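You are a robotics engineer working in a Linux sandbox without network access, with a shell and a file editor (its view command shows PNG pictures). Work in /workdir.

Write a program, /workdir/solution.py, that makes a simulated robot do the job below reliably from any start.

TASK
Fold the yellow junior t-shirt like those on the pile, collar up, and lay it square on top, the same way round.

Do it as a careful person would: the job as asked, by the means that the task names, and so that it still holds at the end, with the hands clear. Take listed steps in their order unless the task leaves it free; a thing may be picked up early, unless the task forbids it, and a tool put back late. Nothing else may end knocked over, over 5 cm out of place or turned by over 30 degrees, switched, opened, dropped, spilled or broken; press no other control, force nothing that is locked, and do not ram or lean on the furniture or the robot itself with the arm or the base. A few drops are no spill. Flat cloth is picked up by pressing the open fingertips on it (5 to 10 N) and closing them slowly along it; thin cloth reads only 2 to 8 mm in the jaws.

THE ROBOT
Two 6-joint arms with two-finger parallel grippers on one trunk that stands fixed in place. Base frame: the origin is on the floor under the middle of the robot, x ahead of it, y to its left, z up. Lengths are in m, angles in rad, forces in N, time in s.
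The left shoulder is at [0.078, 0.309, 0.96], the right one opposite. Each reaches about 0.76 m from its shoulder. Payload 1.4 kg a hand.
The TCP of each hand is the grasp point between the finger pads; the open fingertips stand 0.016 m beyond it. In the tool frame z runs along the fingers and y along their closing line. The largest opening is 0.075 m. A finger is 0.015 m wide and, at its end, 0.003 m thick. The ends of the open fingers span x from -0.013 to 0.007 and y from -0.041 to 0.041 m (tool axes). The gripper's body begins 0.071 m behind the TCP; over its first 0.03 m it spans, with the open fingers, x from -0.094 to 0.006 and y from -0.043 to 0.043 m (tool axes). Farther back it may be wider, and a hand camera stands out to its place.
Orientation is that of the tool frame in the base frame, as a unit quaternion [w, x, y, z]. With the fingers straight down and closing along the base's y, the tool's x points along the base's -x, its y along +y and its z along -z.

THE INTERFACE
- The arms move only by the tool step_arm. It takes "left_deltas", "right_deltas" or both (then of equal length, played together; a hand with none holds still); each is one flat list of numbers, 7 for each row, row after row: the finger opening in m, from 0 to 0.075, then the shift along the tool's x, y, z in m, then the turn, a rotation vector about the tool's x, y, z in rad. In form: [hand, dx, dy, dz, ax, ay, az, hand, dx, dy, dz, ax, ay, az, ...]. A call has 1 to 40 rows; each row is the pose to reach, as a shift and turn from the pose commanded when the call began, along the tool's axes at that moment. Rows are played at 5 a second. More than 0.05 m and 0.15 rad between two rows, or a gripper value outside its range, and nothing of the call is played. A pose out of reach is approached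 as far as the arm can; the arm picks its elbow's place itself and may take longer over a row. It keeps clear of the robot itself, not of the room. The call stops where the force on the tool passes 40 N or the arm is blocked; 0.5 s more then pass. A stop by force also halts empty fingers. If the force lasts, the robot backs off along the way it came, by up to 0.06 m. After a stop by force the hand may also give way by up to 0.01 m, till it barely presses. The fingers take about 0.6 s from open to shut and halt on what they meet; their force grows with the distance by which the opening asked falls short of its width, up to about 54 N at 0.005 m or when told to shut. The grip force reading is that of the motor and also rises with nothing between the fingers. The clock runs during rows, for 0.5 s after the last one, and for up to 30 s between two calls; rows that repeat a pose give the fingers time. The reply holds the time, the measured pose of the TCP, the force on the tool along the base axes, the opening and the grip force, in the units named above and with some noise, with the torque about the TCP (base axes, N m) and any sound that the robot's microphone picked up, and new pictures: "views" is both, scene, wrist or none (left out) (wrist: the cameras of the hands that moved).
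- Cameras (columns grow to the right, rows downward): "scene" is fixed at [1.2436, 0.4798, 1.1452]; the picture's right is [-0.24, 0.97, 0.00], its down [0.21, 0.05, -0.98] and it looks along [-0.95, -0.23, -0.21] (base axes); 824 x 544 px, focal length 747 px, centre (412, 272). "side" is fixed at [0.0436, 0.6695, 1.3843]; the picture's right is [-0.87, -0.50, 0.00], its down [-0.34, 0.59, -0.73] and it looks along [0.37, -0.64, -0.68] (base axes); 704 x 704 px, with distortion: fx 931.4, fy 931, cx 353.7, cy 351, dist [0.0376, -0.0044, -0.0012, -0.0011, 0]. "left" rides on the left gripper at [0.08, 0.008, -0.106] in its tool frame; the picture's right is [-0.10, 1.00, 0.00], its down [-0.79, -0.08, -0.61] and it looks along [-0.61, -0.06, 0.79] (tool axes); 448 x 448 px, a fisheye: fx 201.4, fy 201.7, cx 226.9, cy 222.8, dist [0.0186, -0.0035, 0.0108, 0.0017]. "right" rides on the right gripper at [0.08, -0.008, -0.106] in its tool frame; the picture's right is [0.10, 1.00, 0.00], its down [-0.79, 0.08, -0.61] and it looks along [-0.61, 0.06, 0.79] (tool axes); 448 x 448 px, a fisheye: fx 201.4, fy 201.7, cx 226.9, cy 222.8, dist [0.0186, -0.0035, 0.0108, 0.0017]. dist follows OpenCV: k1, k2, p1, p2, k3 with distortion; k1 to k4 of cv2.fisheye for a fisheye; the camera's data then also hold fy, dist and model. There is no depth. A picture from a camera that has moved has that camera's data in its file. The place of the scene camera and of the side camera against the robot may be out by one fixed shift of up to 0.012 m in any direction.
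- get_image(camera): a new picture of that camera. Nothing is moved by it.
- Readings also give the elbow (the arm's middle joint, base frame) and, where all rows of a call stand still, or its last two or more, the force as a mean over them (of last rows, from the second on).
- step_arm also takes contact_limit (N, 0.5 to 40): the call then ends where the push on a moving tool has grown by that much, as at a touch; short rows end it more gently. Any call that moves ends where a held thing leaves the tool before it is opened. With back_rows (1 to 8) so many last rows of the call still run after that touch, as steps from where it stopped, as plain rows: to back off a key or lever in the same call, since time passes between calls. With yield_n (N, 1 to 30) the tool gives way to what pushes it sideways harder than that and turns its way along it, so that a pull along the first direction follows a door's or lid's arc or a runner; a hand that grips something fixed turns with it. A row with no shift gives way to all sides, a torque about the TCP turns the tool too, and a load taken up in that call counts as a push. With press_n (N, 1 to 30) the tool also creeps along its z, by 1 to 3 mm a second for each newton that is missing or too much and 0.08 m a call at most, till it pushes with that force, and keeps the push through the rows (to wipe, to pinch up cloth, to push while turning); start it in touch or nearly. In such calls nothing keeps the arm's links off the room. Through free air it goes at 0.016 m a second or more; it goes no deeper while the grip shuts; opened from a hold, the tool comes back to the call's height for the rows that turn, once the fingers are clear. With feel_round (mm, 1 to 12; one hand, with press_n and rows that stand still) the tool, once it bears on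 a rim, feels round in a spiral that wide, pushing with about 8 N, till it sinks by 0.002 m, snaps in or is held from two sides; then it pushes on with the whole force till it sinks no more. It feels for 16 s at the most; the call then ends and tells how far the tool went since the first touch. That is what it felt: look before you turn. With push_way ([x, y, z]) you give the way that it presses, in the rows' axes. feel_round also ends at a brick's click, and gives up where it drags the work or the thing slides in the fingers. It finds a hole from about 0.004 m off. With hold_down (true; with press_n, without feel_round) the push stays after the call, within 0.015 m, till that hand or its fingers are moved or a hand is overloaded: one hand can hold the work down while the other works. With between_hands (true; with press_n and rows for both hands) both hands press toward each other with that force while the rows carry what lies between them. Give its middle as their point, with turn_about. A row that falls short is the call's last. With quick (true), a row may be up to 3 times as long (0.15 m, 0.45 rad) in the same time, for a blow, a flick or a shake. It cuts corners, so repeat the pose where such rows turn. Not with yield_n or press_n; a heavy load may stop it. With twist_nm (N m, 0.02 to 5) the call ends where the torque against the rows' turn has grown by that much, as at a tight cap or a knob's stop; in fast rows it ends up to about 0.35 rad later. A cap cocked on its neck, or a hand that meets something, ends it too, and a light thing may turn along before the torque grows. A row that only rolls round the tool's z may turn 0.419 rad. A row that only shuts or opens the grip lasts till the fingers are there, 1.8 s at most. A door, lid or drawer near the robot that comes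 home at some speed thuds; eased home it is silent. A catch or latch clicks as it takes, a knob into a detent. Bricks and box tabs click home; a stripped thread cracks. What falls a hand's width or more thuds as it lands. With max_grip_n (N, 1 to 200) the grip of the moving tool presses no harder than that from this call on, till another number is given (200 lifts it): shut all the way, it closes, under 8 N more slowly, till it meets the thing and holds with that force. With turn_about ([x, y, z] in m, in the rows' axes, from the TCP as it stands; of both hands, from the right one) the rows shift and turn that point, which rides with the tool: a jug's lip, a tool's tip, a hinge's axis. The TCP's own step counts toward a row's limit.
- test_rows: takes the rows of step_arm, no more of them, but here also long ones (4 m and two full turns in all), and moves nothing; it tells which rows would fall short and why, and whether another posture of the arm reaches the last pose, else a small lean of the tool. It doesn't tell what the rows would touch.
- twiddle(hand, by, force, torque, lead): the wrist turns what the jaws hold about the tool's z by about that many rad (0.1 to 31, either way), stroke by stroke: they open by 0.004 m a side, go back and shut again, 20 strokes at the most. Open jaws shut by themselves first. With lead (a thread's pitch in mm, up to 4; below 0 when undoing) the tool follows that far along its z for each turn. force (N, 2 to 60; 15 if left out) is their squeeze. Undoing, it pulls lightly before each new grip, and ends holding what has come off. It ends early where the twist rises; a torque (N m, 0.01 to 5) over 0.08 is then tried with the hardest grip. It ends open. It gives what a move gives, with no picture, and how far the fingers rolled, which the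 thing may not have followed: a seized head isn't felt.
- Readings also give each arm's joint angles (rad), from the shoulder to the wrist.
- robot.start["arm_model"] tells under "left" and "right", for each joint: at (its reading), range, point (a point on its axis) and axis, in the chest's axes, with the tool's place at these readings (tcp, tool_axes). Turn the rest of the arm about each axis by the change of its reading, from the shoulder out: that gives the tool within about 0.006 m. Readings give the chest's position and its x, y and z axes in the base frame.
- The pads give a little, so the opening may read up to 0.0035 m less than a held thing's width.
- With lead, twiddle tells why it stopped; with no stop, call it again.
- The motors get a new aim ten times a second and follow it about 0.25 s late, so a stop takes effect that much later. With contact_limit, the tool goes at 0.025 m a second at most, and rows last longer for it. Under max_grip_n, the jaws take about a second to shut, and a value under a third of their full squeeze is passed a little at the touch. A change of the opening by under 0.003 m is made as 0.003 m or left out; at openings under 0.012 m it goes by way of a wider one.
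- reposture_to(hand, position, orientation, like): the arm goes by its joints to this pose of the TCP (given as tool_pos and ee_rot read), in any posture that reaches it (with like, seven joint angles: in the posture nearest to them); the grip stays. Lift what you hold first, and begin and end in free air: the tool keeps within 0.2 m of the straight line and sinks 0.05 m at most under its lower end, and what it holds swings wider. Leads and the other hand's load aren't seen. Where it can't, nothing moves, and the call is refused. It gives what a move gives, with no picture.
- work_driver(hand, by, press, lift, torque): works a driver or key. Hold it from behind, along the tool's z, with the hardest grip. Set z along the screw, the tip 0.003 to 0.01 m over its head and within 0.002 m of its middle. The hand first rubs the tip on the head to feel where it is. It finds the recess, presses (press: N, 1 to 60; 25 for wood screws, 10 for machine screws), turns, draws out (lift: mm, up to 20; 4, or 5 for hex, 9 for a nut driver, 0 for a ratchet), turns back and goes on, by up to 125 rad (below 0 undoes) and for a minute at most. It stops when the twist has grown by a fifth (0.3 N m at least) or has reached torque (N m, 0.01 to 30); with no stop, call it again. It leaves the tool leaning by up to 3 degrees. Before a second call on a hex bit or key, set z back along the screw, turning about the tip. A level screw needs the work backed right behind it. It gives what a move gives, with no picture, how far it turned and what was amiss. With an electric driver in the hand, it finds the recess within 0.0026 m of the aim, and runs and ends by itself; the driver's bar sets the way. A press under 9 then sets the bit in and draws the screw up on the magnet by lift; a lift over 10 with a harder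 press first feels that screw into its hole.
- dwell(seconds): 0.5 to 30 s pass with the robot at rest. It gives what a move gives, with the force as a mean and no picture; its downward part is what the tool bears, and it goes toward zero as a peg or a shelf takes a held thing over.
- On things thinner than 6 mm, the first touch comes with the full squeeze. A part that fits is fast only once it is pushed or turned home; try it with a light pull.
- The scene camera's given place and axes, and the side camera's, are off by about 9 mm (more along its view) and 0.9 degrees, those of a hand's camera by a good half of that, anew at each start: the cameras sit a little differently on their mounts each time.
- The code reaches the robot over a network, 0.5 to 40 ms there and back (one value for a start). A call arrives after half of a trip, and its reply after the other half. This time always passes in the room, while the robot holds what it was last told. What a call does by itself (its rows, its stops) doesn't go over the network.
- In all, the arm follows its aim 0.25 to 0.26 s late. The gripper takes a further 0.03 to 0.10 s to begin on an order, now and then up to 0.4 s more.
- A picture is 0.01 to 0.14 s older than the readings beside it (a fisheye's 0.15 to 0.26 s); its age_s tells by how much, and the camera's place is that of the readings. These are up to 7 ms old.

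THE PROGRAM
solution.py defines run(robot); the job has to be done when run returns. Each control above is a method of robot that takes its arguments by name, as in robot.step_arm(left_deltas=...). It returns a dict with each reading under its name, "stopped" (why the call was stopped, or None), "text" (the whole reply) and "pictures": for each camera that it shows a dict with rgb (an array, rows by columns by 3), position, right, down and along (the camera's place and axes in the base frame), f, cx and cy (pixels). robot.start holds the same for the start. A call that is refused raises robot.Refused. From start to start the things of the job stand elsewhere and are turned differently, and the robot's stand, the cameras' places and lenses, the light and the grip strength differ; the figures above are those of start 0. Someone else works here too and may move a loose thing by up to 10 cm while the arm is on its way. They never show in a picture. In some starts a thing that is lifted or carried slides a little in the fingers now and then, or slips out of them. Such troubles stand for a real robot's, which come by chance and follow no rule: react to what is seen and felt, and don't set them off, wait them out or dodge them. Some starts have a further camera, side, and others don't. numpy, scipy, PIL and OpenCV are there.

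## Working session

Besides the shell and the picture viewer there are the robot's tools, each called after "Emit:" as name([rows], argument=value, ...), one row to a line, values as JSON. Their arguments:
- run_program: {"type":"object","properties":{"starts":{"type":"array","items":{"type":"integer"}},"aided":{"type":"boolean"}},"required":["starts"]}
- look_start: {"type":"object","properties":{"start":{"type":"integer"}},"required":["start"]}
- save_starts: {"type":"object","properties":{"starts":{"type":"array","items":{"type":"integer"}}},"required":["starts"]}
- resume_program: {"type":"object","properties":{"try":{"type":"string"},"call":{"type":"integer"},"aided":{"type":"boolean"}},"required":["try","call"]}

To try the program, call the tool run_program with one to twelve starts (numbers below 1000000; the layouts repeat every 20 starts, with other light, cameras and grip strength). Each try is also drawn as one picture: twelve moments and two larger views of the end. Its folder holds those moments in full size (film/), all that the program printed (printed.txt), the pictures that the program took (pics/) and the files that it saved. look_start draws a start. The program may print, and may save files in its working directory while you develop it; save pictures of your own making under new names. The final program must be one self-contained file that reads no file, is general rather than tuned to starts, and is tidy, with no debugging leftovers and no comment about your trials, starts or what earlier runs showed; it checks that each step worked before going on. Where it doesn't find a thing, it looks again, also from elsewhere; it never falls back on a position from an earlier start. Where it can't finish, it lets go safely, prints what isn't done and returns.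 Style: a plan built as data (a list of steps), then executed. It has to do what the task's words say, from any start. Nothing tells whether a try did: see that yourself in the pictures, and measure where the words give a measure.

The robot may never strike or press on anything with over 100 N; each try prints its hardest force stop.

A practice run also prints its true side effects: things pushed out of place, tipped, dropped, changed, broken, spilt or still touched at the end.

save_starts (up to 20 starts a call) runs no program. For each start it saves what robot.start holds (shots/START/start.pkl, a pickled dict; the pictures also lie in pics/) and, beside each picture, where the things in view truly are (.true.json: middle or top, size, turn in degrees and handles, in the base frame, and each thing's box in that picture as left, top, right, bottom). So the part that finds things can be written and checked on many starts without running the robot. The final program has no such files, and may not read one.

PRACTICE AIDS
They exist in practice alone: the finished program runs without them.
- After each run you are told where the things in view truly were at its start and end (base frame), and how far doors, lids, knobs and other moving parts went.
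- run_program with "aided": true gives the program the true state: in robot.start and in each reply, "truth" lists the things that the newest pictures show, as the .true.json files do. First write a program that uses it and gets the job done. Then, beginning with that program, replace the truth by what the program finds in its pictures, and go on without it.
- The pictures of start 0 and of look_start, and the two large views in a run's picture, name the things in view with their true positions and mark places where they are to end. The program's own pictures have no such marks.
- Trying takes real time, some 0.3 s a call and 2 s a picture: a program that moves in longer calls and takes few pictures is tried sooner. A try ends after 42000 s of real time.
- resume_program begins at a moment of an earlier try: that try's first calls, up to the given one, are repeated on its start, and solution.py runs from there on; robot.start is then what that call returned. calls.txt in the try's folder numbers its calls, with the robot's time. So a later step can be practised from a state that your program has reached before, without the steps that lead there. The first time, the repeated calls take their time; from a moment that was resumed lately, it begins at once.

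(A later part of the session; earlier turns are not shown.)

```bash
cd /workdir; ls; ls src dev; wc -l src/*.py; ls runs | tail -30
```

```text
dev
pics
runs
shots
solution.py
src
start0
v
dev:
__pycache__
arm.py
ba_009_start16.pkl
ba_009_start3.pkl
ba_009_start9.pkl
build.py
cache_cal.pkl
cal.py
cal2.py
devrun.py
fitclash.py
fitclash2.py
fx.py
geo.py
last.py
lay.py
main.py
mkcache.py
multi.py
show.py
spy.py
stiff.py
surv.py
t_cal.py
t_cal2.py
t_cal3.py
t_heap.py
t_plan.py
t_pr.py
t_tab.py
t_tie.py
t_tip.py
t_top.py
top.py
zone.py

src:
a_head.py
b_arm.py
c_view.py
d_find.py
e_push.py
f_site.py
g_job.py
   89 src/a_head.py
  320 src/b_arm.py
  242 src/c_view.py
  104 src/d_find.py
  127 src/e_push.py
   71 src/f_site.py
  123 src/g_job.py
 1076 total
054_start16
055_start16
056_start0
056_start1
056_start2
056_start3
056_start4
056_start5
056_start6
056_start7
056_start8
056_start9
057_start10
057_start11
057_start12
057_start13
057_start14
057_start15
057_start16
057_start17
057_start18
057_start19
058_start1
058_start10
058_start13
058_start16
058_start18
058_start19
058_start2
058_start7
```

```bash
cd /workdir; cat src/a_head.py src/b_arm.py
```

```text
"""Fold the loose t-shirt like those on the pile and lay it square on top."""
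from collections import namedtuple

import cv2
import numpy as np
from numpy import radians as rad
from scipy import ndimage
from scipy.optimize import least_squares, minimize
from scipy.spatial import ConvexHull
from scipy.spatial.transform import Rotation

HANDS = ("left", "right")
TABLE = 0.738  # height of the table top
TRAVEL = 0.90  # fingertips at this height clear all that lies on the table
PILE_TOP = 0.802
HALF = np.array([0.1145, 0.0945])  # half the pile's length and width
PRINT_LEVEL = 0.793  # height of the print on the pile
# The middles of the print's flag and green from the middle of a folded shirt: toward the collar, to the left.
FLAG, GREEN = np.array([0.003, -0.007, 0.0]), np.array([-0.056, 0.0015, 0.0])
UP = np.array([0.0, 0.0, 1.0])

Pose = namedtuple("Pose", "tip frame")
Place = namedtuple("Place", "middle heading")  # on the table; a shirt's heading points to its collar


class Setback(Exception):
    """A step did not work; the job may be taken up again from what is seen."""


def unit(angle):
    return np.stack([np.cos(angle), np.sin(angle), np.zeros_like(angle, float)], -1)


def at(point, z):
    return np.array([point[0], point[1], z])


def bearing(vector):
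    return np.arctan2(vector[..., 1], vector[..., 0])


def wrap(angle):
    return (angle + np.pi) % (2 * np.pi) - np.pi


def length(vector):
    return np.linalg.norm(vector, axis=-1)


def combinations(*values):
    """Every combination of the values, as one flat array for each."""
    return [grid.ravel() for grid in np.meshgrid(*values, indexing="ij")]


def turn(axis, angle):
    """Rotation matrices about the base axis 0, 1 or 2."""
    angle = np.asarray(angle, float)
    i, j = (axis + 1) % 3, (axis + 2) % 3
    matrix = np.zeros(angle.shape + (3, 3))
    matrix[..., axis, axis] = 1
    matrix[..., i, i] = matrix[..., j, j] = np.cos(angle)
    matrix[..., j, i] = np.sin(angle)
    matrix[..., i, j] = -np.sin(angle)
    return matrix


def spin(vector):
    """Rotation matrices from rotation vectors."""
    vector = np.asarray(vector, float)
    return Rotation.from_rotvec(vector.reshape(-1, 3)).as_matrix().reshape(vector.shape + (3,))


def rotvec(first, second):
    """The turn from one frame to another, in the axes of the first."""
    return Rotation.from_matrix(np.swapaxes(first, -1, -2) @ second).as_rotvec()


def downward(yaw, tilt=0.0, toward=None):
    """Fingers down, the camera looking along yaw; then the tips swung by tilt toward a heading."""
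    toward = yaw if toward is None else toward
    return turn(2, toward) @ turn(1, -tilt) @ turn(2, yaw - toward) @ np.diag([-1.0, 1.0, -1.0])


def abreast(middle, ahead, width, lean=0.0, tilt=0.0):
    """Both hands side by side, cameras outward, the tips leaning together and tilted ahead."""
    swing = spin(-tilt * unit(ahead + np.pi / 2))
    return {hand: Pose(middle + side * width / 2 * unit(ahead + np.pi / 2),
                       swing @ downward(ahead - side * np.pi / 2, lean))
            for hand, side in zip(HANDS, (1, -1))}
# ---------------------------------------------------------------- the arms

class Arm:
    """Kinematics of one arm. Joints: heading, shoulder, elbow, wrist pitch, wrist yaw, roll."""

    UPPER, FORE, BEND, WRIST, SHOULDER = 0.264, 0.2522, 0.24, 0.0739, 0.02
    TIP = np.array([-0.003, 0.0, 0.016])  # fingertip from the TCP, tool axes
    HAND = np.array([0.0437, 0.0, 0.1665]) + TIP  # fingertip from the wrist
    LOW = np.array([-2.5, -1.5, 0.0, -1.536, -1.536, -2.059])
    HIGH = np.array([2.5, 2.059, 3.054, 1.536, 1.536, 2.059])
    STIFFNESS = np.array([46.0, 70.0, 65.0, 20.0, 10.0, 4.0])
    # Outermost points of the hand from the fingertip: camera, rail ends, motor.
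    CORNERS = np.array([[0.086, 0, -0.138], [-0.037, 0.065, -0.116], [-0.037, -0.065, -0.116],
                        [-0.087, 0, -0.116]])
    # The arm as balls: link, centre in the link's axes, radius.
    BALLS = np.array([
        (0, 0, 0, .12, .04), (0, 0, 0, .2, .046), (0, 0, 0, .273, .062),
        (1, -.035, 0, .06, .062), (1, -.032, 0, .121, .04), (1, 0, 0, .186, .036),
        (2, 0, 0, .013, .048), (2, 0, 0, .083, .036), (2, -.069, 0, .076, .034),
        (3, -.047, 0, -.14, .034), (3, -.05, .03, -.095, .028), (3, -.05, -.03, -.095, .028),
        (3, -.085, 0, -.095, .02), (3, .085, 0, -.13, .018), (3, -.02, 0, -.05, .022),
        (3, 0, 0, -.01, .01)])
    # Errors found by calibration: joint zeros, sag under weight, camera turn, camera shift.
    USUAL = np.r_[np.zeros(6), rad([0, 0.25, -1.3, 0.6, 0.5, 0]), np.zeros(6)]
    SPREAD = np.r_[[0.04] * 6, rad([0.01, 0.1, 0.4, 0.3, 0.5, 0.3]), [0.007] * 3, [0.003] * 3]

    def __init__(self, hand):
        self.base = np.array([0.06, 0.3 if hand == "left" else -0.3, 0.96])
        self.errors = self.USUAL.copy()
        self.parked = self.solve(self.base * [1, 1.4, 1] + [0.3, 0, 0], downward(0))[0]

    def links(self, q):
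        """Origin and frame of upper arm, forearm, wrist and hand (the last at the fingertip)."""
        heading = turn(2, q[..., 0])
        upper = heading @ turn(1, q[..., 1])
        fore = upper @ turn(1, q[..., 2] - self.BEND)
        wrist = upper @ turn(1, q[..., 2] + q[..., 3])
        tool = wrist @ turn(0, -q[..., 4]) @ turn(2, q[..., 5])
        shoulder = self.base + self.SHOULDER * heading[..., 0]
        elbow = shoulder + self.UPPER * upper[..., 2]
        hinge = elbow + self.FORE * fore[..., 2]
        tip = hinge + self.WRIST * wrist[..., 2] + tool @ self.HAND
        return [Pose(shoulder, upper), Pose(elbow, fore), Pose(hinge, wrist), Pose(tip, tool)]

    def pose(self, q):
        return self.links(q)[3]

    def solve(self, tip, frame):
        """Joints for a pose, and the arm's length that is left to spare."""
        wrist = tip - frame @ self.HAND - self.base
        heading = np.arctan2(wrist[..., 1], wrist[..., 0])
        local = turn(2, -heading) @ frame
        pitch = np.arctan2(local[..., 0, 2], local[..., 2, 2]) % (2 * np.pi)
        local = turn(1, -pitch) @ local
        yaw = np.arcsin(np.clip(local[..., 1, 2], -1, 1))
        roll = np.arctan2(-local[..., 0, 1], local[..., 0, 0])
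        out = np.hypot(wrist[..., 0], wrist[..., 1]) - self.SHOULDER - self.WRIST * np.sin(pitch)
        up = wrist[..., 2] - self.WRIST * np.cos(pitch)
        span = np.hypot(out, up)
        bend = np.arccos(np.clip((span ** 2 - self.UPPER ** 2 - self.FORE ** 2)
                                 / (2 * self.UPPER * self.FORE), -1, 1))
        shoulder = np.arctan2(out, up) - np.arctan2(self.FORE * np.sin(bend),
                                                    self.UPPER + self.FORE * np.cos(bend))
        elbow = bend + self.BEND
        q = np.stack([heading, shoulder, elbow, pitch - shoulder - elbow, yaw, roll], -1)
        return q, self.UPPER + self.FORE - span

    def freedom(self, q, spare, tip, frame):
        """How far a posture is from joint limits, full stretch and the robot's own beam."""
        read = q - self.errors[:6]
        limits = np.minimum(read - self.LOW, self.HIGH - read).min(-1)
        points = tip[..., None, :] + np.vstack([self.CORNERS, np.zeros(3)]) @ np.swapaxes(frame, -1, -2)
        beam = np.maximum(points[..., 0] - 0.185, abs(points[..., 1]) - 0.53).min(-1)
        return np.minimum(limits, 8 * np.minimum(spare, beam))

    def postures(self, tip, frame):
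        """Joints, frames and freedom for poses, the roll being given up where it runs out."""
        roll = self.solve(tip, frame)[0][..., 5] - self.errors[5]
        frame = frame @ turn(2, np.clip(roll, -1.93, 1.93) - roll)
        q, spare = self.solve(tip, frame)
        return q, frame, self.freedom(q, spare, np.broadcast_to(tip, q.shape[:-1] + (3,)), frame)

    def balls(self, q):
        links = self.links(q)
        return np.stack([links[int(b[0])].tip + links[int(b[0])].frame @ b[1:4] for b in self.BALLS], -2)

    def axes(self, q):
        """A point on each joint's axis, and its direction."""
        upper, fore, wrist, hand = self.links(q)
        centre = wrist.tip + self.WRIST * wrist.frame[..., 2]
        across = upper.frame[..., 1]
        return (np.stack([self.base + 0 * centre, upper.tip, fore.tip, wrist.tip, centre, centre], -2),
                np.stack([UP + 0 * centre, across, across, across, -wrist.frame[..., 0],
                          hand.frame[..., 2]], -2))

    def torques(self, q, point, force):
        points, directions = self.axes(q)
        return (np.cross(point[..., None, :] - points, force) * directions).sum(-1)

    def weight(self, q):
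        """The torque of the arm's weight in each joint, as a share of its usual size."""
        points = self.axes(q)[0]
        hand = points[..., 4, :] + self.pose(q).frame @ [0.005, 0, 0.05]
        masses = [(points[..., 1:3, :].mean(-2), 1.4, 2), (points[..., 2:4, :].mean(-2), 1.0, 3),
                  (points[..., 4, :], 0.8, 4), (hand, 0.7, 6)]
        total = sum(self.torques(q, centre, -9.8 * mass * UP) * (np.arange(6) < borne_by)
                    for centre, mass, borne_by in masses)
        return total / [1, 8, 5, 1, 0.5, 0.5]

    def misreading(self, q):
        """True joint angles less those that the motors read."""
        return self.errors[:6] + self.errors[6:12] * self.weight(q)

    def as_read(self, q):
        return q - self.misreading(q - self.misreading(q))

    def pressing(self, q, force):
        """The aim under which the soft arm stays at q and presses down with that force."""
        return q + self.torques(q, self.pose(q).tip, -force * UP) / self.STIFFNESS


def gap(left, right):
    """Clearance between two arms given as balls."""
    radii = Arm.BALLS[:, 4]
    distance = np.linalg.norm(left[..., :, None, :] - right[..., None, :, :], axis=-1)
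    return (distance - radii[:, None] - radii).min((-1, -2))


class Motion:
    """Moves the arms. Poses are true ones; what the motors are told is corrected for their errors."""

    LEANS = rad(np.array([(out, side) for out in np.arange(-40, 105, 4) for side in np.arange(-32, 33, 8)]))
    GAP = 0.028

    def __init__(self, robot):
        self.robot = robot
        self.reply = robot.start
        self.arms = {hand: Arm(hand) for hand in HANDS}
        self.aim = {hand: self.reading(hand) for hand in HANDS}
        self.jaws = {hand: min(0.075, self.opening(hand)) for hand in HANDS}

    def reading(self, hand):
        w, x, y, z = self.reply[hand + "_ee_rot"]
        frame = Rotation.from_quat([x, y, z, w]).as_matrix()
        return self.arms[hand].solve(self.reply[hand + "_tool_pos"] + frame @ Arm.TIP, frame)[0]

    def opening(self, hand):
        return self.reply[hand + "_opening"]

    def aimed(self, hand):
        return self.aim[hand] + self.arms[hand].misreading(self.aim[hand])

    def reached(self, hand):
        q = self.reading(hand)
        return q + self.arms[hand].misreading(q)

    def pose(self, hand):
        return self.arms[hand].pose(self.aimed(hand))

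    def lag(self, hand):
        return self.arms[hand].pose(self.reached(hand)).tip - self.pose(hand).tip

    def play(self, rows, jaws=None, views="none", **options):
        """Send rows of joint angles; jaws is one opening, or one for each row."""
        count = len(next(iter(rows.values())))
        for first in range(0, count, 40):
            part = slice(first, first + 40)
            deltas, ends = {}, {}
            for hand, q in rows.items():
                arm = self.arms[hand]
                aims = arm.as_read(np.asarray(q)[part])
                openings = np.broadcast_to(self.jaws[hand] if jaws is None else jaws, count)[part]
                start, poses = arm.pose(self.aim[hand]), arm.pose(aims)
                shift = (poses.tip - start.tip - (poses.frame - start.frame) @ Arm.TIP) @ start.frame
                table = np.column_stack([openings, shift, rotvec(start.frame, poses.frame)])
                deltas[hand + "_deltas"] = table.ravel().tolist()
                ends[hand] = aims[-1], float(openings[-1])
            self.reply = self.robot.step_arm(views=views if first + 40 >= count else "none",
                                             **deltas, **options)
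            failed = self.reply["stopped"] or "out of reach" in self.reply["text"]
            for hand, (aim, opening) in ends.items():
                self.aim[hand] = self.reading(hand) if failed else aim
                self.jaws[hand] = opening
            if failed:
                raise Setback(f"a move ended early ({self.reply['stopped'] or 'out of reach'})")

    def follow(self, paths, speed, hold=0, **options):
        """Play closely spaced joint paths at a steady pace."""
        pace = 1e-6
        for hand, q in paths.items():
            tip, frame = self.arms[hand].pose(q)
            shifts = np.linalg.norm(np.diff(tip - frame @ Arm.TIP, axis=0), axis=1)
            turns = np.linalg.norm(rotvec(frame[:-1], frame[1:]), axis=1)
            pace = np.maximum(pace, np.maximum(shifts / (speed / 5), turns / 0.13))
        clock = np.r_[0, np.cumsum(pace)]
        count = int(np.ceil(clock[-1]))
        times = np.arange(1, count + hold + 1) / count * clock[-1]
        self.play({hand: np.column_stack([np.interp(times, clock, joint) for joint in q.T])
                   for hand, q in paths.items()}, **options)

    def options(self, hand, pose, level, before=None):
        """Postures that lean away from a pose, with the cost of each."""
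        arm = self.arms[hand]
        heading = bearing(pose.tip - arm.base)
        leans = self.LEANS @ [unit(heading - np.pi / 2), unit(heading)]
        q, frame, freedom = arm.postures(pose.tip, spin(leans) @ pose.frame)
        lowest = pose.tip[2] + (frame[:, 2] @ Arm.CORNERS.T).min(-1)
        fault = 40 * np.maximum(0, 0.1 - freedom) + 150 * np.maximum(0, TABLE + 0.025 - lowest)
        cost = self.LEANS ** 2 @ [1, 1.5] + level * frame[:, 2, 1] ** 2 + fault
        if before is not None:
            cost = cost + 0.3 * ((q - before) ** 2).sum(-1)
        return q, cost

    def pick(self, options):
        """The cheapest of the hands' postures that keep the arms apart, and their cost."""
        best = []
        for hand in HANDS:
            q, cost = options.get(hand, (self.aimed(hand)[None], np.zeros(1)))
            order = np.argsort(cost)[:60]
            best.append((q[order], cost[order]))
        for count in (1, 12, 60):
            left, right = (self.arms[hand].balls(q[:count]) for hand, (q, _) in zip(HANDS, best))
            tight = np.maximum(0, self.GAP - gap(left[:, None], right[None]))
            if not tight.all():
                break
        total = best[0][1][:count, None] + best[1][1][None, :count] + 150 * tight
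        picks = np.unravel_index(total.argmin(), total.shape)
        return {hand: q[i] for hand, (q, _), i in zip(HANDS, best, picks) if hand in options}, total.min()

    def choose(self, poses, level=0.0, before=None):
        """Joints as near to the poses as reach and room allow, and their cost."""
        return self.pick({hand: self.options(hand, pose, level, before and before[hand])
                          for hand, pose in poses.items()})

    def carry(self, waypoints, speed=0.15, **options):
        """Move the fingertips along straight lines through waypoints, each a pose for each hand."""
        last = {hand: self.pose(hand) for hand in waypoints[0]}
        chosen = [{hand: self.aimed(hand) for hand in last}]
        for goal in waypoints:
            shifts = {hand: goal[hand].tip - last[hand].tip for hand in last}
            turns = {hand: rotvec(last[hand].frame, goal[hand].frame) for hand in last}
            count = int(max(np.linalg.norm(shifts[hand]) / 0.03 + np.linalg.norm(turns[hand]) / 0.25
                            for hand in last)) + 1
            for share in np.arange(1, count + 1) / count:
                poses = {hand: Pose(tip + share * shifts[hand], frame @ spin(share * turns[hand]))
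                         for hand, (tip, frame) in last.items()}
                chosen.append(self.choose(poses, before=chosen[-1])[0])
            last = goal
        self.follow({hand: np.array([q[hand] for q in chosen]) for hand in last}, speed, **options)

    def shift(self, shifts, speed=0.15, **options):
        """Move hands by a vector each, without turning them."""
        poses = {hand: self.pose(hand) for hand in shifts}
        self.carry([{hand: Pose(tip + shifts[hand], frame) for hand, (tip, frame) in poses.items()}],
                   speed, **options)

    def glide(self, joints, **options):
        """Go through free air by the joints, on a route that keeps the arms apart and off the work."""
        start = {hand: self.aimed(hand) for hand in HANDS}
        goal = {**start, **joints}
        parked = {hand: arm.parked for hand, arm in self.arms.items()}
        detours = [[], [{**start, "left": goal["left"]}], [{**start, "right": goal["right"]}],
                   [{**start, "left": parked["left"]}, {**goal, "left": parked["left"]}],
                   [{**start, "right": parked["right"]}, {**goal, "right": parked["right"]}], [parked]]
        routes = []
        for detour in detours:
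            stops = [start, *detour, goal]
            paths = {hand: np.vstack([np.linspace(a[hand], b[hand], 30) for a, b in zip(stops, stops[1:])])
                     for hand in HANDS}
            routes.append((self.hazard(paths), len(routes), paths))
            if routes[-1][0] < 0.002:
                break
        paths = min(routes)[2]
        self.follow({hand: q for hand, q in paths.items() if hand in joints or np.ptp(q, axis=0).any()},
                    0.22, **options)

    def hazard(self, paths):
        """By how much a route comes too near the other arm, the robot's beam or the work."""
        def worse(values, enough):
            return max(0, min(enough, values[0], values[-1]) - values.min())

        total = worse(gap(*(self.arms[hand].balls(paths[hand]) for hand in HANDS)), self.GAP)
        for hand, q in paths.items():
            tip, frame = self.arms[hand].pose(q)
            total += worse(tip[:, 2], TRAVEL - 0.03) + worse(self.arms[hand].freedom(q, 1, tip, frame), 0.05)
        return total

    def pinch(self, spots, jaws, force=8.0):
        """From above, press the open fingertips on the cloth at these poses and close them along it."""
        frames = {hand: self.arms[hand].pose(q).frame for hand, q in self.choose(spots, level=8)[0].items()}
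        self.jaws.update(dict.fromkeys(spots, jaws))
        self.carry([{hand: Pose(spots[hand].tip + 0.035 * UP, frames[hand]) for hand in spots}], hold=1)
        lags = {hand: self.lag(hand) for hand in spots}

        def joints(hand, tip):
            return self.arms[hand].solve(tip, frames[hand])[0]

        free = list(spots)
        for height in np.arange(0.006, -0.03, -0.008):
            if free:
                self.follow({hand: np.array([self.aimed(hand), joints(hand, spots[hand].tip - lags[hand] + height * UP)])
                             for hand in free}, 0.06)
                free = [hand for hand in free if (self.lag(hand) - lags[hand])[2] < 0.003]
        if free:
            raise Setback("the fingertips met nothing")
        rows = {}
        for hand, spot in spots.items():
            arm = self.arms[hand]
            touch = at(spot.tip, arm.pose(self.reached(hand)).tip[2])
            aim = arm.pressing(joints(hand, touch - lags[hand] * [1, 1, 0.5]), force)
            rows[hand] = [(self.aimed(hand) + aim) / 2] + [aim - [0, 0.0005 * row, 0, 0, 0, 0] for row in range(7)]
        self.play(rows, [jaws] * 2 + [0] * 6, max_grip_n=40)

    def let_go(self, hands, jaws=0.03):
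        """Open the fingers, draw them back out of the cloth and rise."""
        self.play({hand: [self.aimed(hand)] * 3 for hand in hands}, jaws)
        poses = {hand: self.pose(hand) for hand in hands}
        out = {hand: Pose(tip - 0.05 * frame[:, 2], frame) for hand, (tip, frame) in poses.items()}
        self.carry([out, {hand: Pose(at(tip, max(TRAVEL, tip[2] + 0.02)), frame)
                          for hand, (tip, frame) in out.items()}], 0.12)
```

```bash
cd /workdir; cat src/c_view.py src/d_find.py
```

```text
# ---------------------------------------------------------------- the hand cameras

class Lens:
    """A hand camera: its fisheye and where it rides on the hand."""

    JAWS = 0.015  # pictures are taken at this opening
    # The outline of the own gripper in the picture.
    GRIPPER = np.array([[200, 187], [250, 187], [264, 214], [305, 258], [318, 295], [345, 315], [347, 358],
                        [305, 380], [310, 448], [150, 448], [155, 382], [116, 358], [114, 318], [140, 292],
                        [150, 258], [188, 215]])

    def __init__(self, picture, hand):
        self.centre, self.focal = np.array([picture["cx"], picture["cy"]]), np.array([picture["f"], picture["fy"]])
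        self.distortion = [*picture["dist"][::-1], 1]
        axes = Rotation.from_matrix(np.column_stack([picture[k] for k in ("right", "down", "along")])).as_matrix()
        self.mount = Pose((picture["position"] - hand.tip) @ hand.frame, hand.frame.T @ axes)
        self.sight = self.rays(np.indices(picture["rgb"].shape[:2])[::-1].transpose(1, 2, 0))
        self.clear = cv2.fillPoly((self.sight[..., 2] > np.cos(1.09)).astype(np.uint8), [self.GRIPPER], 0)

    def bend(self, angle):
        return angle * np.polyval(self.distortion, angle ** 2)

    def rays(self, pixels):
        """Unit rays in the camera's axes."""
        flat = (pixels - self.centre) / self.focal
        seen = length(flat)[..., None] + 1e-12
        angles = np.linspace(0, 1.4, 400)
        angle = np.interp(seen, self.bend(angles), angles)
        return np.concatenate([np.sin(angle) * flat / seen, np.cos(angle)], -1)

    def pixels(self, rays):
        radius = length(rays[..., :2])[..., None] + 1e-12
        angle = np.minimum(np.arctan2(radius, rays[..., 2:]), 1.6)
        return self.bend(angle) * rays[..., :2] / radius * self.focal + self.centre

    def vantages(self, arm, points, over):
        """Postures for a look at the points from above a spot, with the cost of each."""
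        shifts = np.arange(-0.15, 0.16, 0.05)
        yaw, tilt, x, y, z = combinations(rad(np.arange(-90, 91, 30)), rad(np.arange(-15, 61, 15)),
                                          shifts, shifts, [1.04, 1.09, 1.14])
        heading = bearing(over - arm.base)
        places = at(over, 0) + np.column_stack([x, y, z])
        frames = downward(heading + yaw, tilt, heading)
        tips = places - frames @ self.mount.tip
        q, _, freedom = arm.postures(tips, frames)
        pixels = self.pixels((points - places[:, None]) @ frames @ self.mount.frame)
        depth = cv2.distanceTransform(np.pad(self.clear, 1), cv2.DIST_L2, 3)[1:-1, 1:-1]
        shown = np.minimum(1, cv2.remap(depth, pixels.astype(np.float32), None, cv2.INTER_LINEAR) / 20).mean(1)
        fault = 40 * np.maximum(0, 0.15 - freedom) + 100 * np.maximum(0, TRAVEL - tips[:, 2])
        return q, 3 * (1 - shown) + 12 * (x ** 2 + y ** 2) + z - 1 + 0.02 * yaw ** 2 + fault


class View:
    """A picture from a hand camera, with the camera's true place."""

    def __init__(self, hand, lens, rgb, readings, arms):
        self.hand, self.lens, self.rgb, self.q = hand, lens, rgb, readings[hand]
        self.weight = arms[hand].weight(self.q)
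        tip, frame = arms[hand].pose(self.q)
        self.position, self.axes = tip + frame @ lens.mount.tip, frame @ lens.mount.frame
        self.clear = self.unobstructed(readings, arms)
        self.yellow, self.red, self.green = self.colours()

    def pixels(self, points):
        return self.lens.pixels((points - self.position) @ self.axes)

    def sample(self, image, points):
        """The image's values where the points (a grid of them) appear."""
        return cv2.remap(image.astype(np.float32), self.pixels(points).astype(np.float32), None, cv2.INTER_LINEAR)

    def ground(self, pixels, z):
        """The points at height z that the pixels show."""
        rays = self.lens.rays(np.asarray(pixels, float)) @ self.axes.T
        return self.position + rays * (z - self.position[2]) / np.minimum(rays[..., 2:], -1e-3)

    def unobstructed(self, readings, arms):
        """The pixels that show neither the lens's rim nor the robot's arms."""
        clear = self.lens.clear > 0
        other = HANDS[self.hand == "left"]
        for centre, radius in zip(arms[other].balls(readings[other]), Arm.BALLS[:, 4] + 0.025):
            local = (centre - self.position) @ self.axes
            distance = np.linalg.norm(local)
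            clear &= self.lens.sight @ local < np.sqrt(max(distance ** 2 - radius ** 2, 0))
        return clear

    def colours(self):
        """Masks of the shirts and of the red and the green of their print, with the colour cast taken out."""
        rgb = cv2.GaussianBlur(self.rgb, (0, 0), 0.7).astype(np.float32) + 4
        below = self.clear & (self.lens.sight @ self.axes[2] < -0.4)
        pale = below & (rgb.min(-1) > 0.7 * rgb.max(-1))
        grey = np.median(rgb[pale], axis=0) if pale.sum() > 500 else np.full(3, 128.0)
        red, green, blue = np.moveaxis(rgb / grey, -1, 0)
        strongest = np.maximum(red, green)
        yellow = self.clear & (strongest > 0.16) & ((blue < 0.62 * strongest) | (red < 0.88 * green))
        holes, _ = ndimage.label(ndimage.binary_fill_holes(yellow) & ~yellow)
        yellow |= (np.bincount(holes.ravel()) < 200)[holes]
        inner = ndimage.binary_erosion(yellow)
        tone = np.log(red / green)
        tone -= np.median(tone[inner & below]) if (inner & below).sum() > 500 else 0.18
        return yellow, inner & (tone > 0.27), inner & (tone < -0.19)

    def landmarks(self, on_shirts):
        """Rays and descriptors of landmarks in the room."""
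        grey = cv2.createCLAHE(2, (4, 4)).apply(cv2.cvtColor(self.rgb, cv2.COLOR_RGB2GRAY))
        where = self.clear & (on_shirts | ~ndimage.binary_dilation(self.yellow, iterations=8))
        points, looks = cv2.SIFT_create(700, contrastThreshold=0.02).detectAndCompute(grey, where.astype(np.uint8))
        if len(points) < 2:
            return np.zeros((0, 3)), np.zeros((0, 128))
        return self.lens.rays(np.array([p.pt for p in points]) - 0.25), np.sqrt(looks / looks.sum(1, keepdims=True))


def shared_landmarks(first, second, landmarks):
    """Pairs of rays under which two views see the same landmarks."""
    (rays, looks), (other_rays, other_looks) = landmarks[first], landmarks[second]
    if not len(rays) or not len(other_rays):
        return np.zeros((0, 2, 3))
    likeness = looks @ other_looks.T
    index, partner = np.arange(len(likeness)), likeness.argmax(1)
    mutual = likeness.argmax(0)[partner] == index
    best = likeness[index, partner]
    likeness[index, partner] = 0
    pairs = np.stack([rays, other_rays[partner]], 1)
    baseline = second.position - first.position
    miss = (np.cross(baseline, pairs[:, 0] @ first.axes.T) * (pairs[:, 1] @ second.axes.T)).sum(1)
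    good = mutual & (1 - best < 0.55 * (1 - likeness.max(1))) & (abs(miss) < 0.16 * length(baseline))
    return pairs[good][:50] if good.sum() >= 6 and length(baseline) > 0.04 else pairs[:0]


def fingertip_ray(views):
    """The ray to the point between the fingertips, which stay dark in all pictures of one camera."""
    left, top = 186, 170
    lit = np.percentile([view.rgb[top:top + 62, left:left + 80].max(-1) for view in views], 80, axis=0)
    lit = cv2.resize(lit, None, fx=4, fy=4, interpolation=cv2.INTER_CUBIC)
    labels, count = ndimage.label(lit < (np.percentile(lit[-50:], 20) + np.percentile(lit[:100], 25)) / 2)
    if count < 2:
        return None
    ends = []
    for label in np.argsort(np.bincount(labels.ravel())[1:])[-2:] + 1:
        rows, columns = np.nonzero(labels == label)
        ends.append([columns[rows < rows.min() + 16].mean(), rows.min()])
    ends = (np.array(ends) + 0.5) / 4 - 0.5 + [left, top]
    return views[0].lens.rays(ends.mean(0)) if 18 < abs(ends[0, 0] - ends[1, 0]) < 34 else None


class Calibration:
    """Finds the arms' errors from landmarks that several pictures share."""

    EDGE = np.array([0.010, 0.0, 0.0])  # the fingertips' edge that the camera sees, from their middle

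    def __init__(self, arms):
        self.arms = arms
        self.views = []
        self.landmarks = {}
        self.links = np.zeros((0, 2), int)
        self.rays = np.zeros((0, 2, 3))
        self.fingertips = {}
        self.ties = []

    def add(self, view, on_shirts=False):
        self.landmarks[view] = view.landmarks(on_shirts)
        for number, earlier in enumerate(self.views):
            pairs = shared_landmarks(earlier, view, self.landmarks)
            self.rays = np.concatenate([self.rays, pairs])
            self.links = np.concatenate([self.links, np.tile([number, len(self.views)], (len(pairs), 1))])
        self.views.append(view)

    def tie(self, views, pixels, z):
        """Note that these pixels all show one point on the level z."""
        if len(views) > 1:
            self.ties.append(([self.views.index(view) for view in views],
                              np.array([view.lens.rays(pixel) for view, pixel in zip(views, pixels)]), z))

    def cameras(self, errors, views):
        """Places and axes of the cameras under these errors, and how far the fingertips are misread."""
        places, axes, offsets = np.zeros((len(views), 3)), np.zeros((len(views), 3, 3)), np.zeros((len(views), 3))
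        for hand, own in zip(HANDS, errors.reshape(2, -1)):
            index = [i for i, view in enumerate(views) if view.hand == hand]
            if index:
                q, weight = np.array([views[i].q for i in index]), np.array([views[i].weight for i in index])
                mount = views[index[0]].lens.mount
                tip, tool = self.arms[hand].pose(q + own[:6] + own[6:12] * weight)
                places[index] = tip + tool @ (mount.tip + own[15:])
                axes[index] = tool @ spin(own[12:15]) @ mount.frame
                offsets[index] = tip - self.arms[hand].pose(q).tip
        return places, axes, offsets

    def misses(self, places, axes):
        """By what angle each pair of rays fails to meet."""
        rays = np.einsum("nkij,nkj->nki", axes[self.links], self.rays)
        normals = np.cross((places[self.links[:, 1]] - places[self.links[:, 0]])[:, None], rays)
        return (normals[:, 0] * rays[:, 1]).sum(1) / np.sqrt((normals ** 2).sum((1, 2)) + 1e-9)

    def tie_misses(self, places, axes):
        """By what angles the rays to each tied point pass it."""
        misses = [np.zeros(0)]
        for index, rays, z in self.ties:
            rays = np.einsum("nij,nj->ni", axes[index], rays)
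            ranges = (z - places[index, 2:]) / rays[:, 2:]
            point = np.average(places[index] + ranges * rays, axis=0, weights=ranges[:, 0] ** -4)
            misses.append((np.cross(rays, point - places[index]) / ranges).ravel())
        return np.concatenate(misses)

    def fingertip_misses(self, errors):
        """By how far each camera's ray to its own fingertips passes them."""
        misses = []
        for hand, own in zip(HANDS, errors.reshape(2, -1)):
            mount, ray = self.fingertips[hand]
            if ray is not None:
                misses.extend(np.cross(spin(own[12:15]) @ mount.frame @ ray, self.EDGE - mount.tip - own[15:]))
        return np.array(misses)

    def fit(self, tolerances=(0.06, 0.03, 0.015, 0.008, 0.005, 0.004, 0.004)):
        usual, spread = np.tile(Arm.USUAL, 2), np.tile(Arm.SPREAD, 2)
        for hand in HANDS:
            if hand not in self.fingertips:
                views = [view for view in self.views if view.hand == hand]
                self.fingertips[hand] = views[0].lens.mount, fingertip_ray(views)

        def residuals(errors):
            places, axes, offsets = self.cameras(errors, self.views)
            return np.r_[self.misses(places, axes) / 0.006, self.tie_misses(places, axes) / 0.002,
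                         offsets.ravel() / 0.004 * np.sqrt(14 / len(offsets)),
                         self.fingertip_misses(errors) / 0.0007, (errors - usual) / spread]

        errors = np.concatenate([self.arms[hand].errors for hand in HANDS])
        matched = len(self.links)
        tied = matched + sum(rays.size for _, rays, _ in self.ties)
        for tolerance in tolerances:
            now = residuals(errors)
            slopes = np.array([residuals(errors + 1e-4 * step) - now for step in np.diag(spread)]) / 1e-4
            trust = np.ones(len(now))
            trust[:matched] = (1 + (now[:matched] * 0.006 / tolerance) ** 2) ** -2
            trust[matched:tied] = 1 / (1 + abs(now[matched:tied]) * 0.002 / tolerance)
            errors = errors - spread * np.linalg.solve((slopes * trust) @ slopes.T, (slopes * trust) @ now)
        for hand, own in zip(HANDS, errors.reshape(2, -1)):
            self.arms[hand].errors = own
        self.place(self.views)

    def place(self, views):
        errors = np.concatenate([self.arms[hand].errors for hand in HANDS])
        for view, position, axes, _ in zip(views, *self.cameras(errors, views)):
            view.position, view.axes = position, axes
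# ---------------------------------------------------------------- finding things

def disc(radius):
    return np.hypot(*np.mgrid[-radius:radius + 1, -radius:radius + 1]) < radius + 0.5


class Plot:
    """A square grid on the table, for pictures from above."""

    def __init__(self, middle, reach, cell):
        self.middle, self.cell = at(middle, 0), cell
        steps = np.arange(-reach, reach + cell / 2, cell)
        self.points = self.middle + np.stack(np.meshgrid(steps, steps, [0.0], indexing="ij"), -1)[:, :, 0]

    def seen(self, views, images, z):
        """Each view's image on the level z; not a number where that view is blocked."""
        points = self.points + z * UP
        return np.array([np.where(view.sample(view.clear, points) > 0.99, view.sample(image, points), np.nan)
                         for view, image in zip(views, images)])

    def cloth(self, views, z):
        """The cells on the level z that look yellow from everywhere."""
        seen = self.seen(views, [view.yellow for view in views], z)
        return (seen > 0.5).any(0) & ~(seen <= 0.5).any(0)


class Outline:
    """The convex outline of points on the table."""

    def __init__(self, points):
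        self.edges = ConvexHull(np.asarray(points)[:, :2]).equations

    def depth(self, points):
        """How far points lie inside; below zero, outside."""
        return -(points[..., :2] @ self.edges[:, :2].T + self.edges[:, 2]).max(-1)


def find_table(views, pile):
    """The table top: the rectangle round the area about the shirts that looks smooth from all sides."""
    plot = Plot(pile, 1.0, 0.005)
    logs = plot.seen(views, [np.log(view.rgb.mean(-1) + 8) for view in views], TABLE)
    slopes = np.sort(np.hypot(*np.gradient(ndimage.gaussian_filter(logs, (0, 1, 1), truncate=2), axis=(1, 2))), 0)
    slope = np.take_along_axis(slopes, np.isfinite(slopes).sum(0)[None] // 2 % len(views), 0)[0]
    near, ahead = length(plot.points - plot.middle) < 0.45, plot.points[..., 0] > 0.17
    labels, _ = ndimage.label(ndimage.binary_opening(ahead & (slope < 3 * np.nanpercentile(slope[near], 20)), disc(6)))
    top = labels == np.bincount(labels[near & (labels > 0)]).argmax()
    top |= plot.cloth(views, TABLE) & near & ahead & (length(plot.points - plot.middle) < 0.16)
    return Outline(cv2.boxPoints(cv2.minAreaRect(plot.points[top][:, :2].astype(np.float32))))


def rectangle(place, back, front, half_width):
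    """Points round a rectangle about a place, or about many."""
    along, across = combinations([back, (back + front) / 2, front], [-half_width, 0, half_width])
    offsets = np.column_stack([along, across, np.zeros(9)])
    return np.asarray(place.middle)[..., None, :] + offsets @ turn(2, -np.asarray(place.heading))


def pile_points(place):
    return rectangle(place, -HALF[0], *HALF)


Print = namedtuple("Print", "view flag green")  # a view, and the pixels of the flag and of the green under it


def blobs(view, mask, z, least, most):
    """The pixels that show the middles of the mask's patches whose area on the level z fits."""
    labels, count = ndimage.label(mask)
    rim = ndimage.binary_dilation(~view.clear, iterations=3)
    for label, box in enumerate(ndimage.find_objects(labels), 1):
        rows, columns = np.array(np.nonzero(labels[box] == label)) + [[box[0].start], [box[1].start]]
        if len(rows) >= 6 and not rim[rows, columns].any():
            pixels = np.column_stack([columns, rows])
            points = view.ground(pixels, z)
            areas = abs(np.cross(view.ground(pixels + [1, 0], z) - points, view.ground(pixels + [0, 1], z) - points)[:, 2])
            if least < areas.sum() < most:
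                yield view.pixels(areas @ points / areas.sum())


def prints(views, z):
    """Every sight of the shirts' print, taken to lie on the level z."""
    found = []
    for view in views:
        green = ndimage.binary_fill_holes(ndimage.binary_closing(view.green))
        greens = list(blobs(view, green, z, 0.0011, 0.0035))
        for flag in blobs(view, view.red, z, 0.0002, 0.0016):
            found += [Print(view, flag, spot) for spot in greens
                      if 0.05 < np.linalg.norm(view.ground(flag, z) - view.ground(spot, z)) < 0.07]
    return found


def place_of(sights, z):
    """Where a folded shirt lies, from sights of its print; near sights count most."""
    flags, greens = (np.array([sight.view.ground(sight[part], z) for sight in sights]) for part in (1, 2))
    weights = np.linalg.norm(flags - [sight.view.position for sight in sights], axis=1) ** -4.0
    flag, green = (np.average(points, axis=0, weights=weights) for points in (flags, greens))
    heading = bearing(flag - green) - bearing(FLAG - GREEN)
    return Place(at(flag - turn(2, heading) @ FLAG, 0), wrap(heading))


def agreeing(sights, z):
    """The largest group of sights that show the print at one place."""
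    flags = np.array([sight.view.ground(sight.flag, z) for sight in sights]).reshape(-1, 3)
    close = np.linalg.norm(flags[:, None] - flags, axis=-1) < 0.045
    return [sight for sight, member in zip(sights, max(close, key=sum, default=[])) if member]
```

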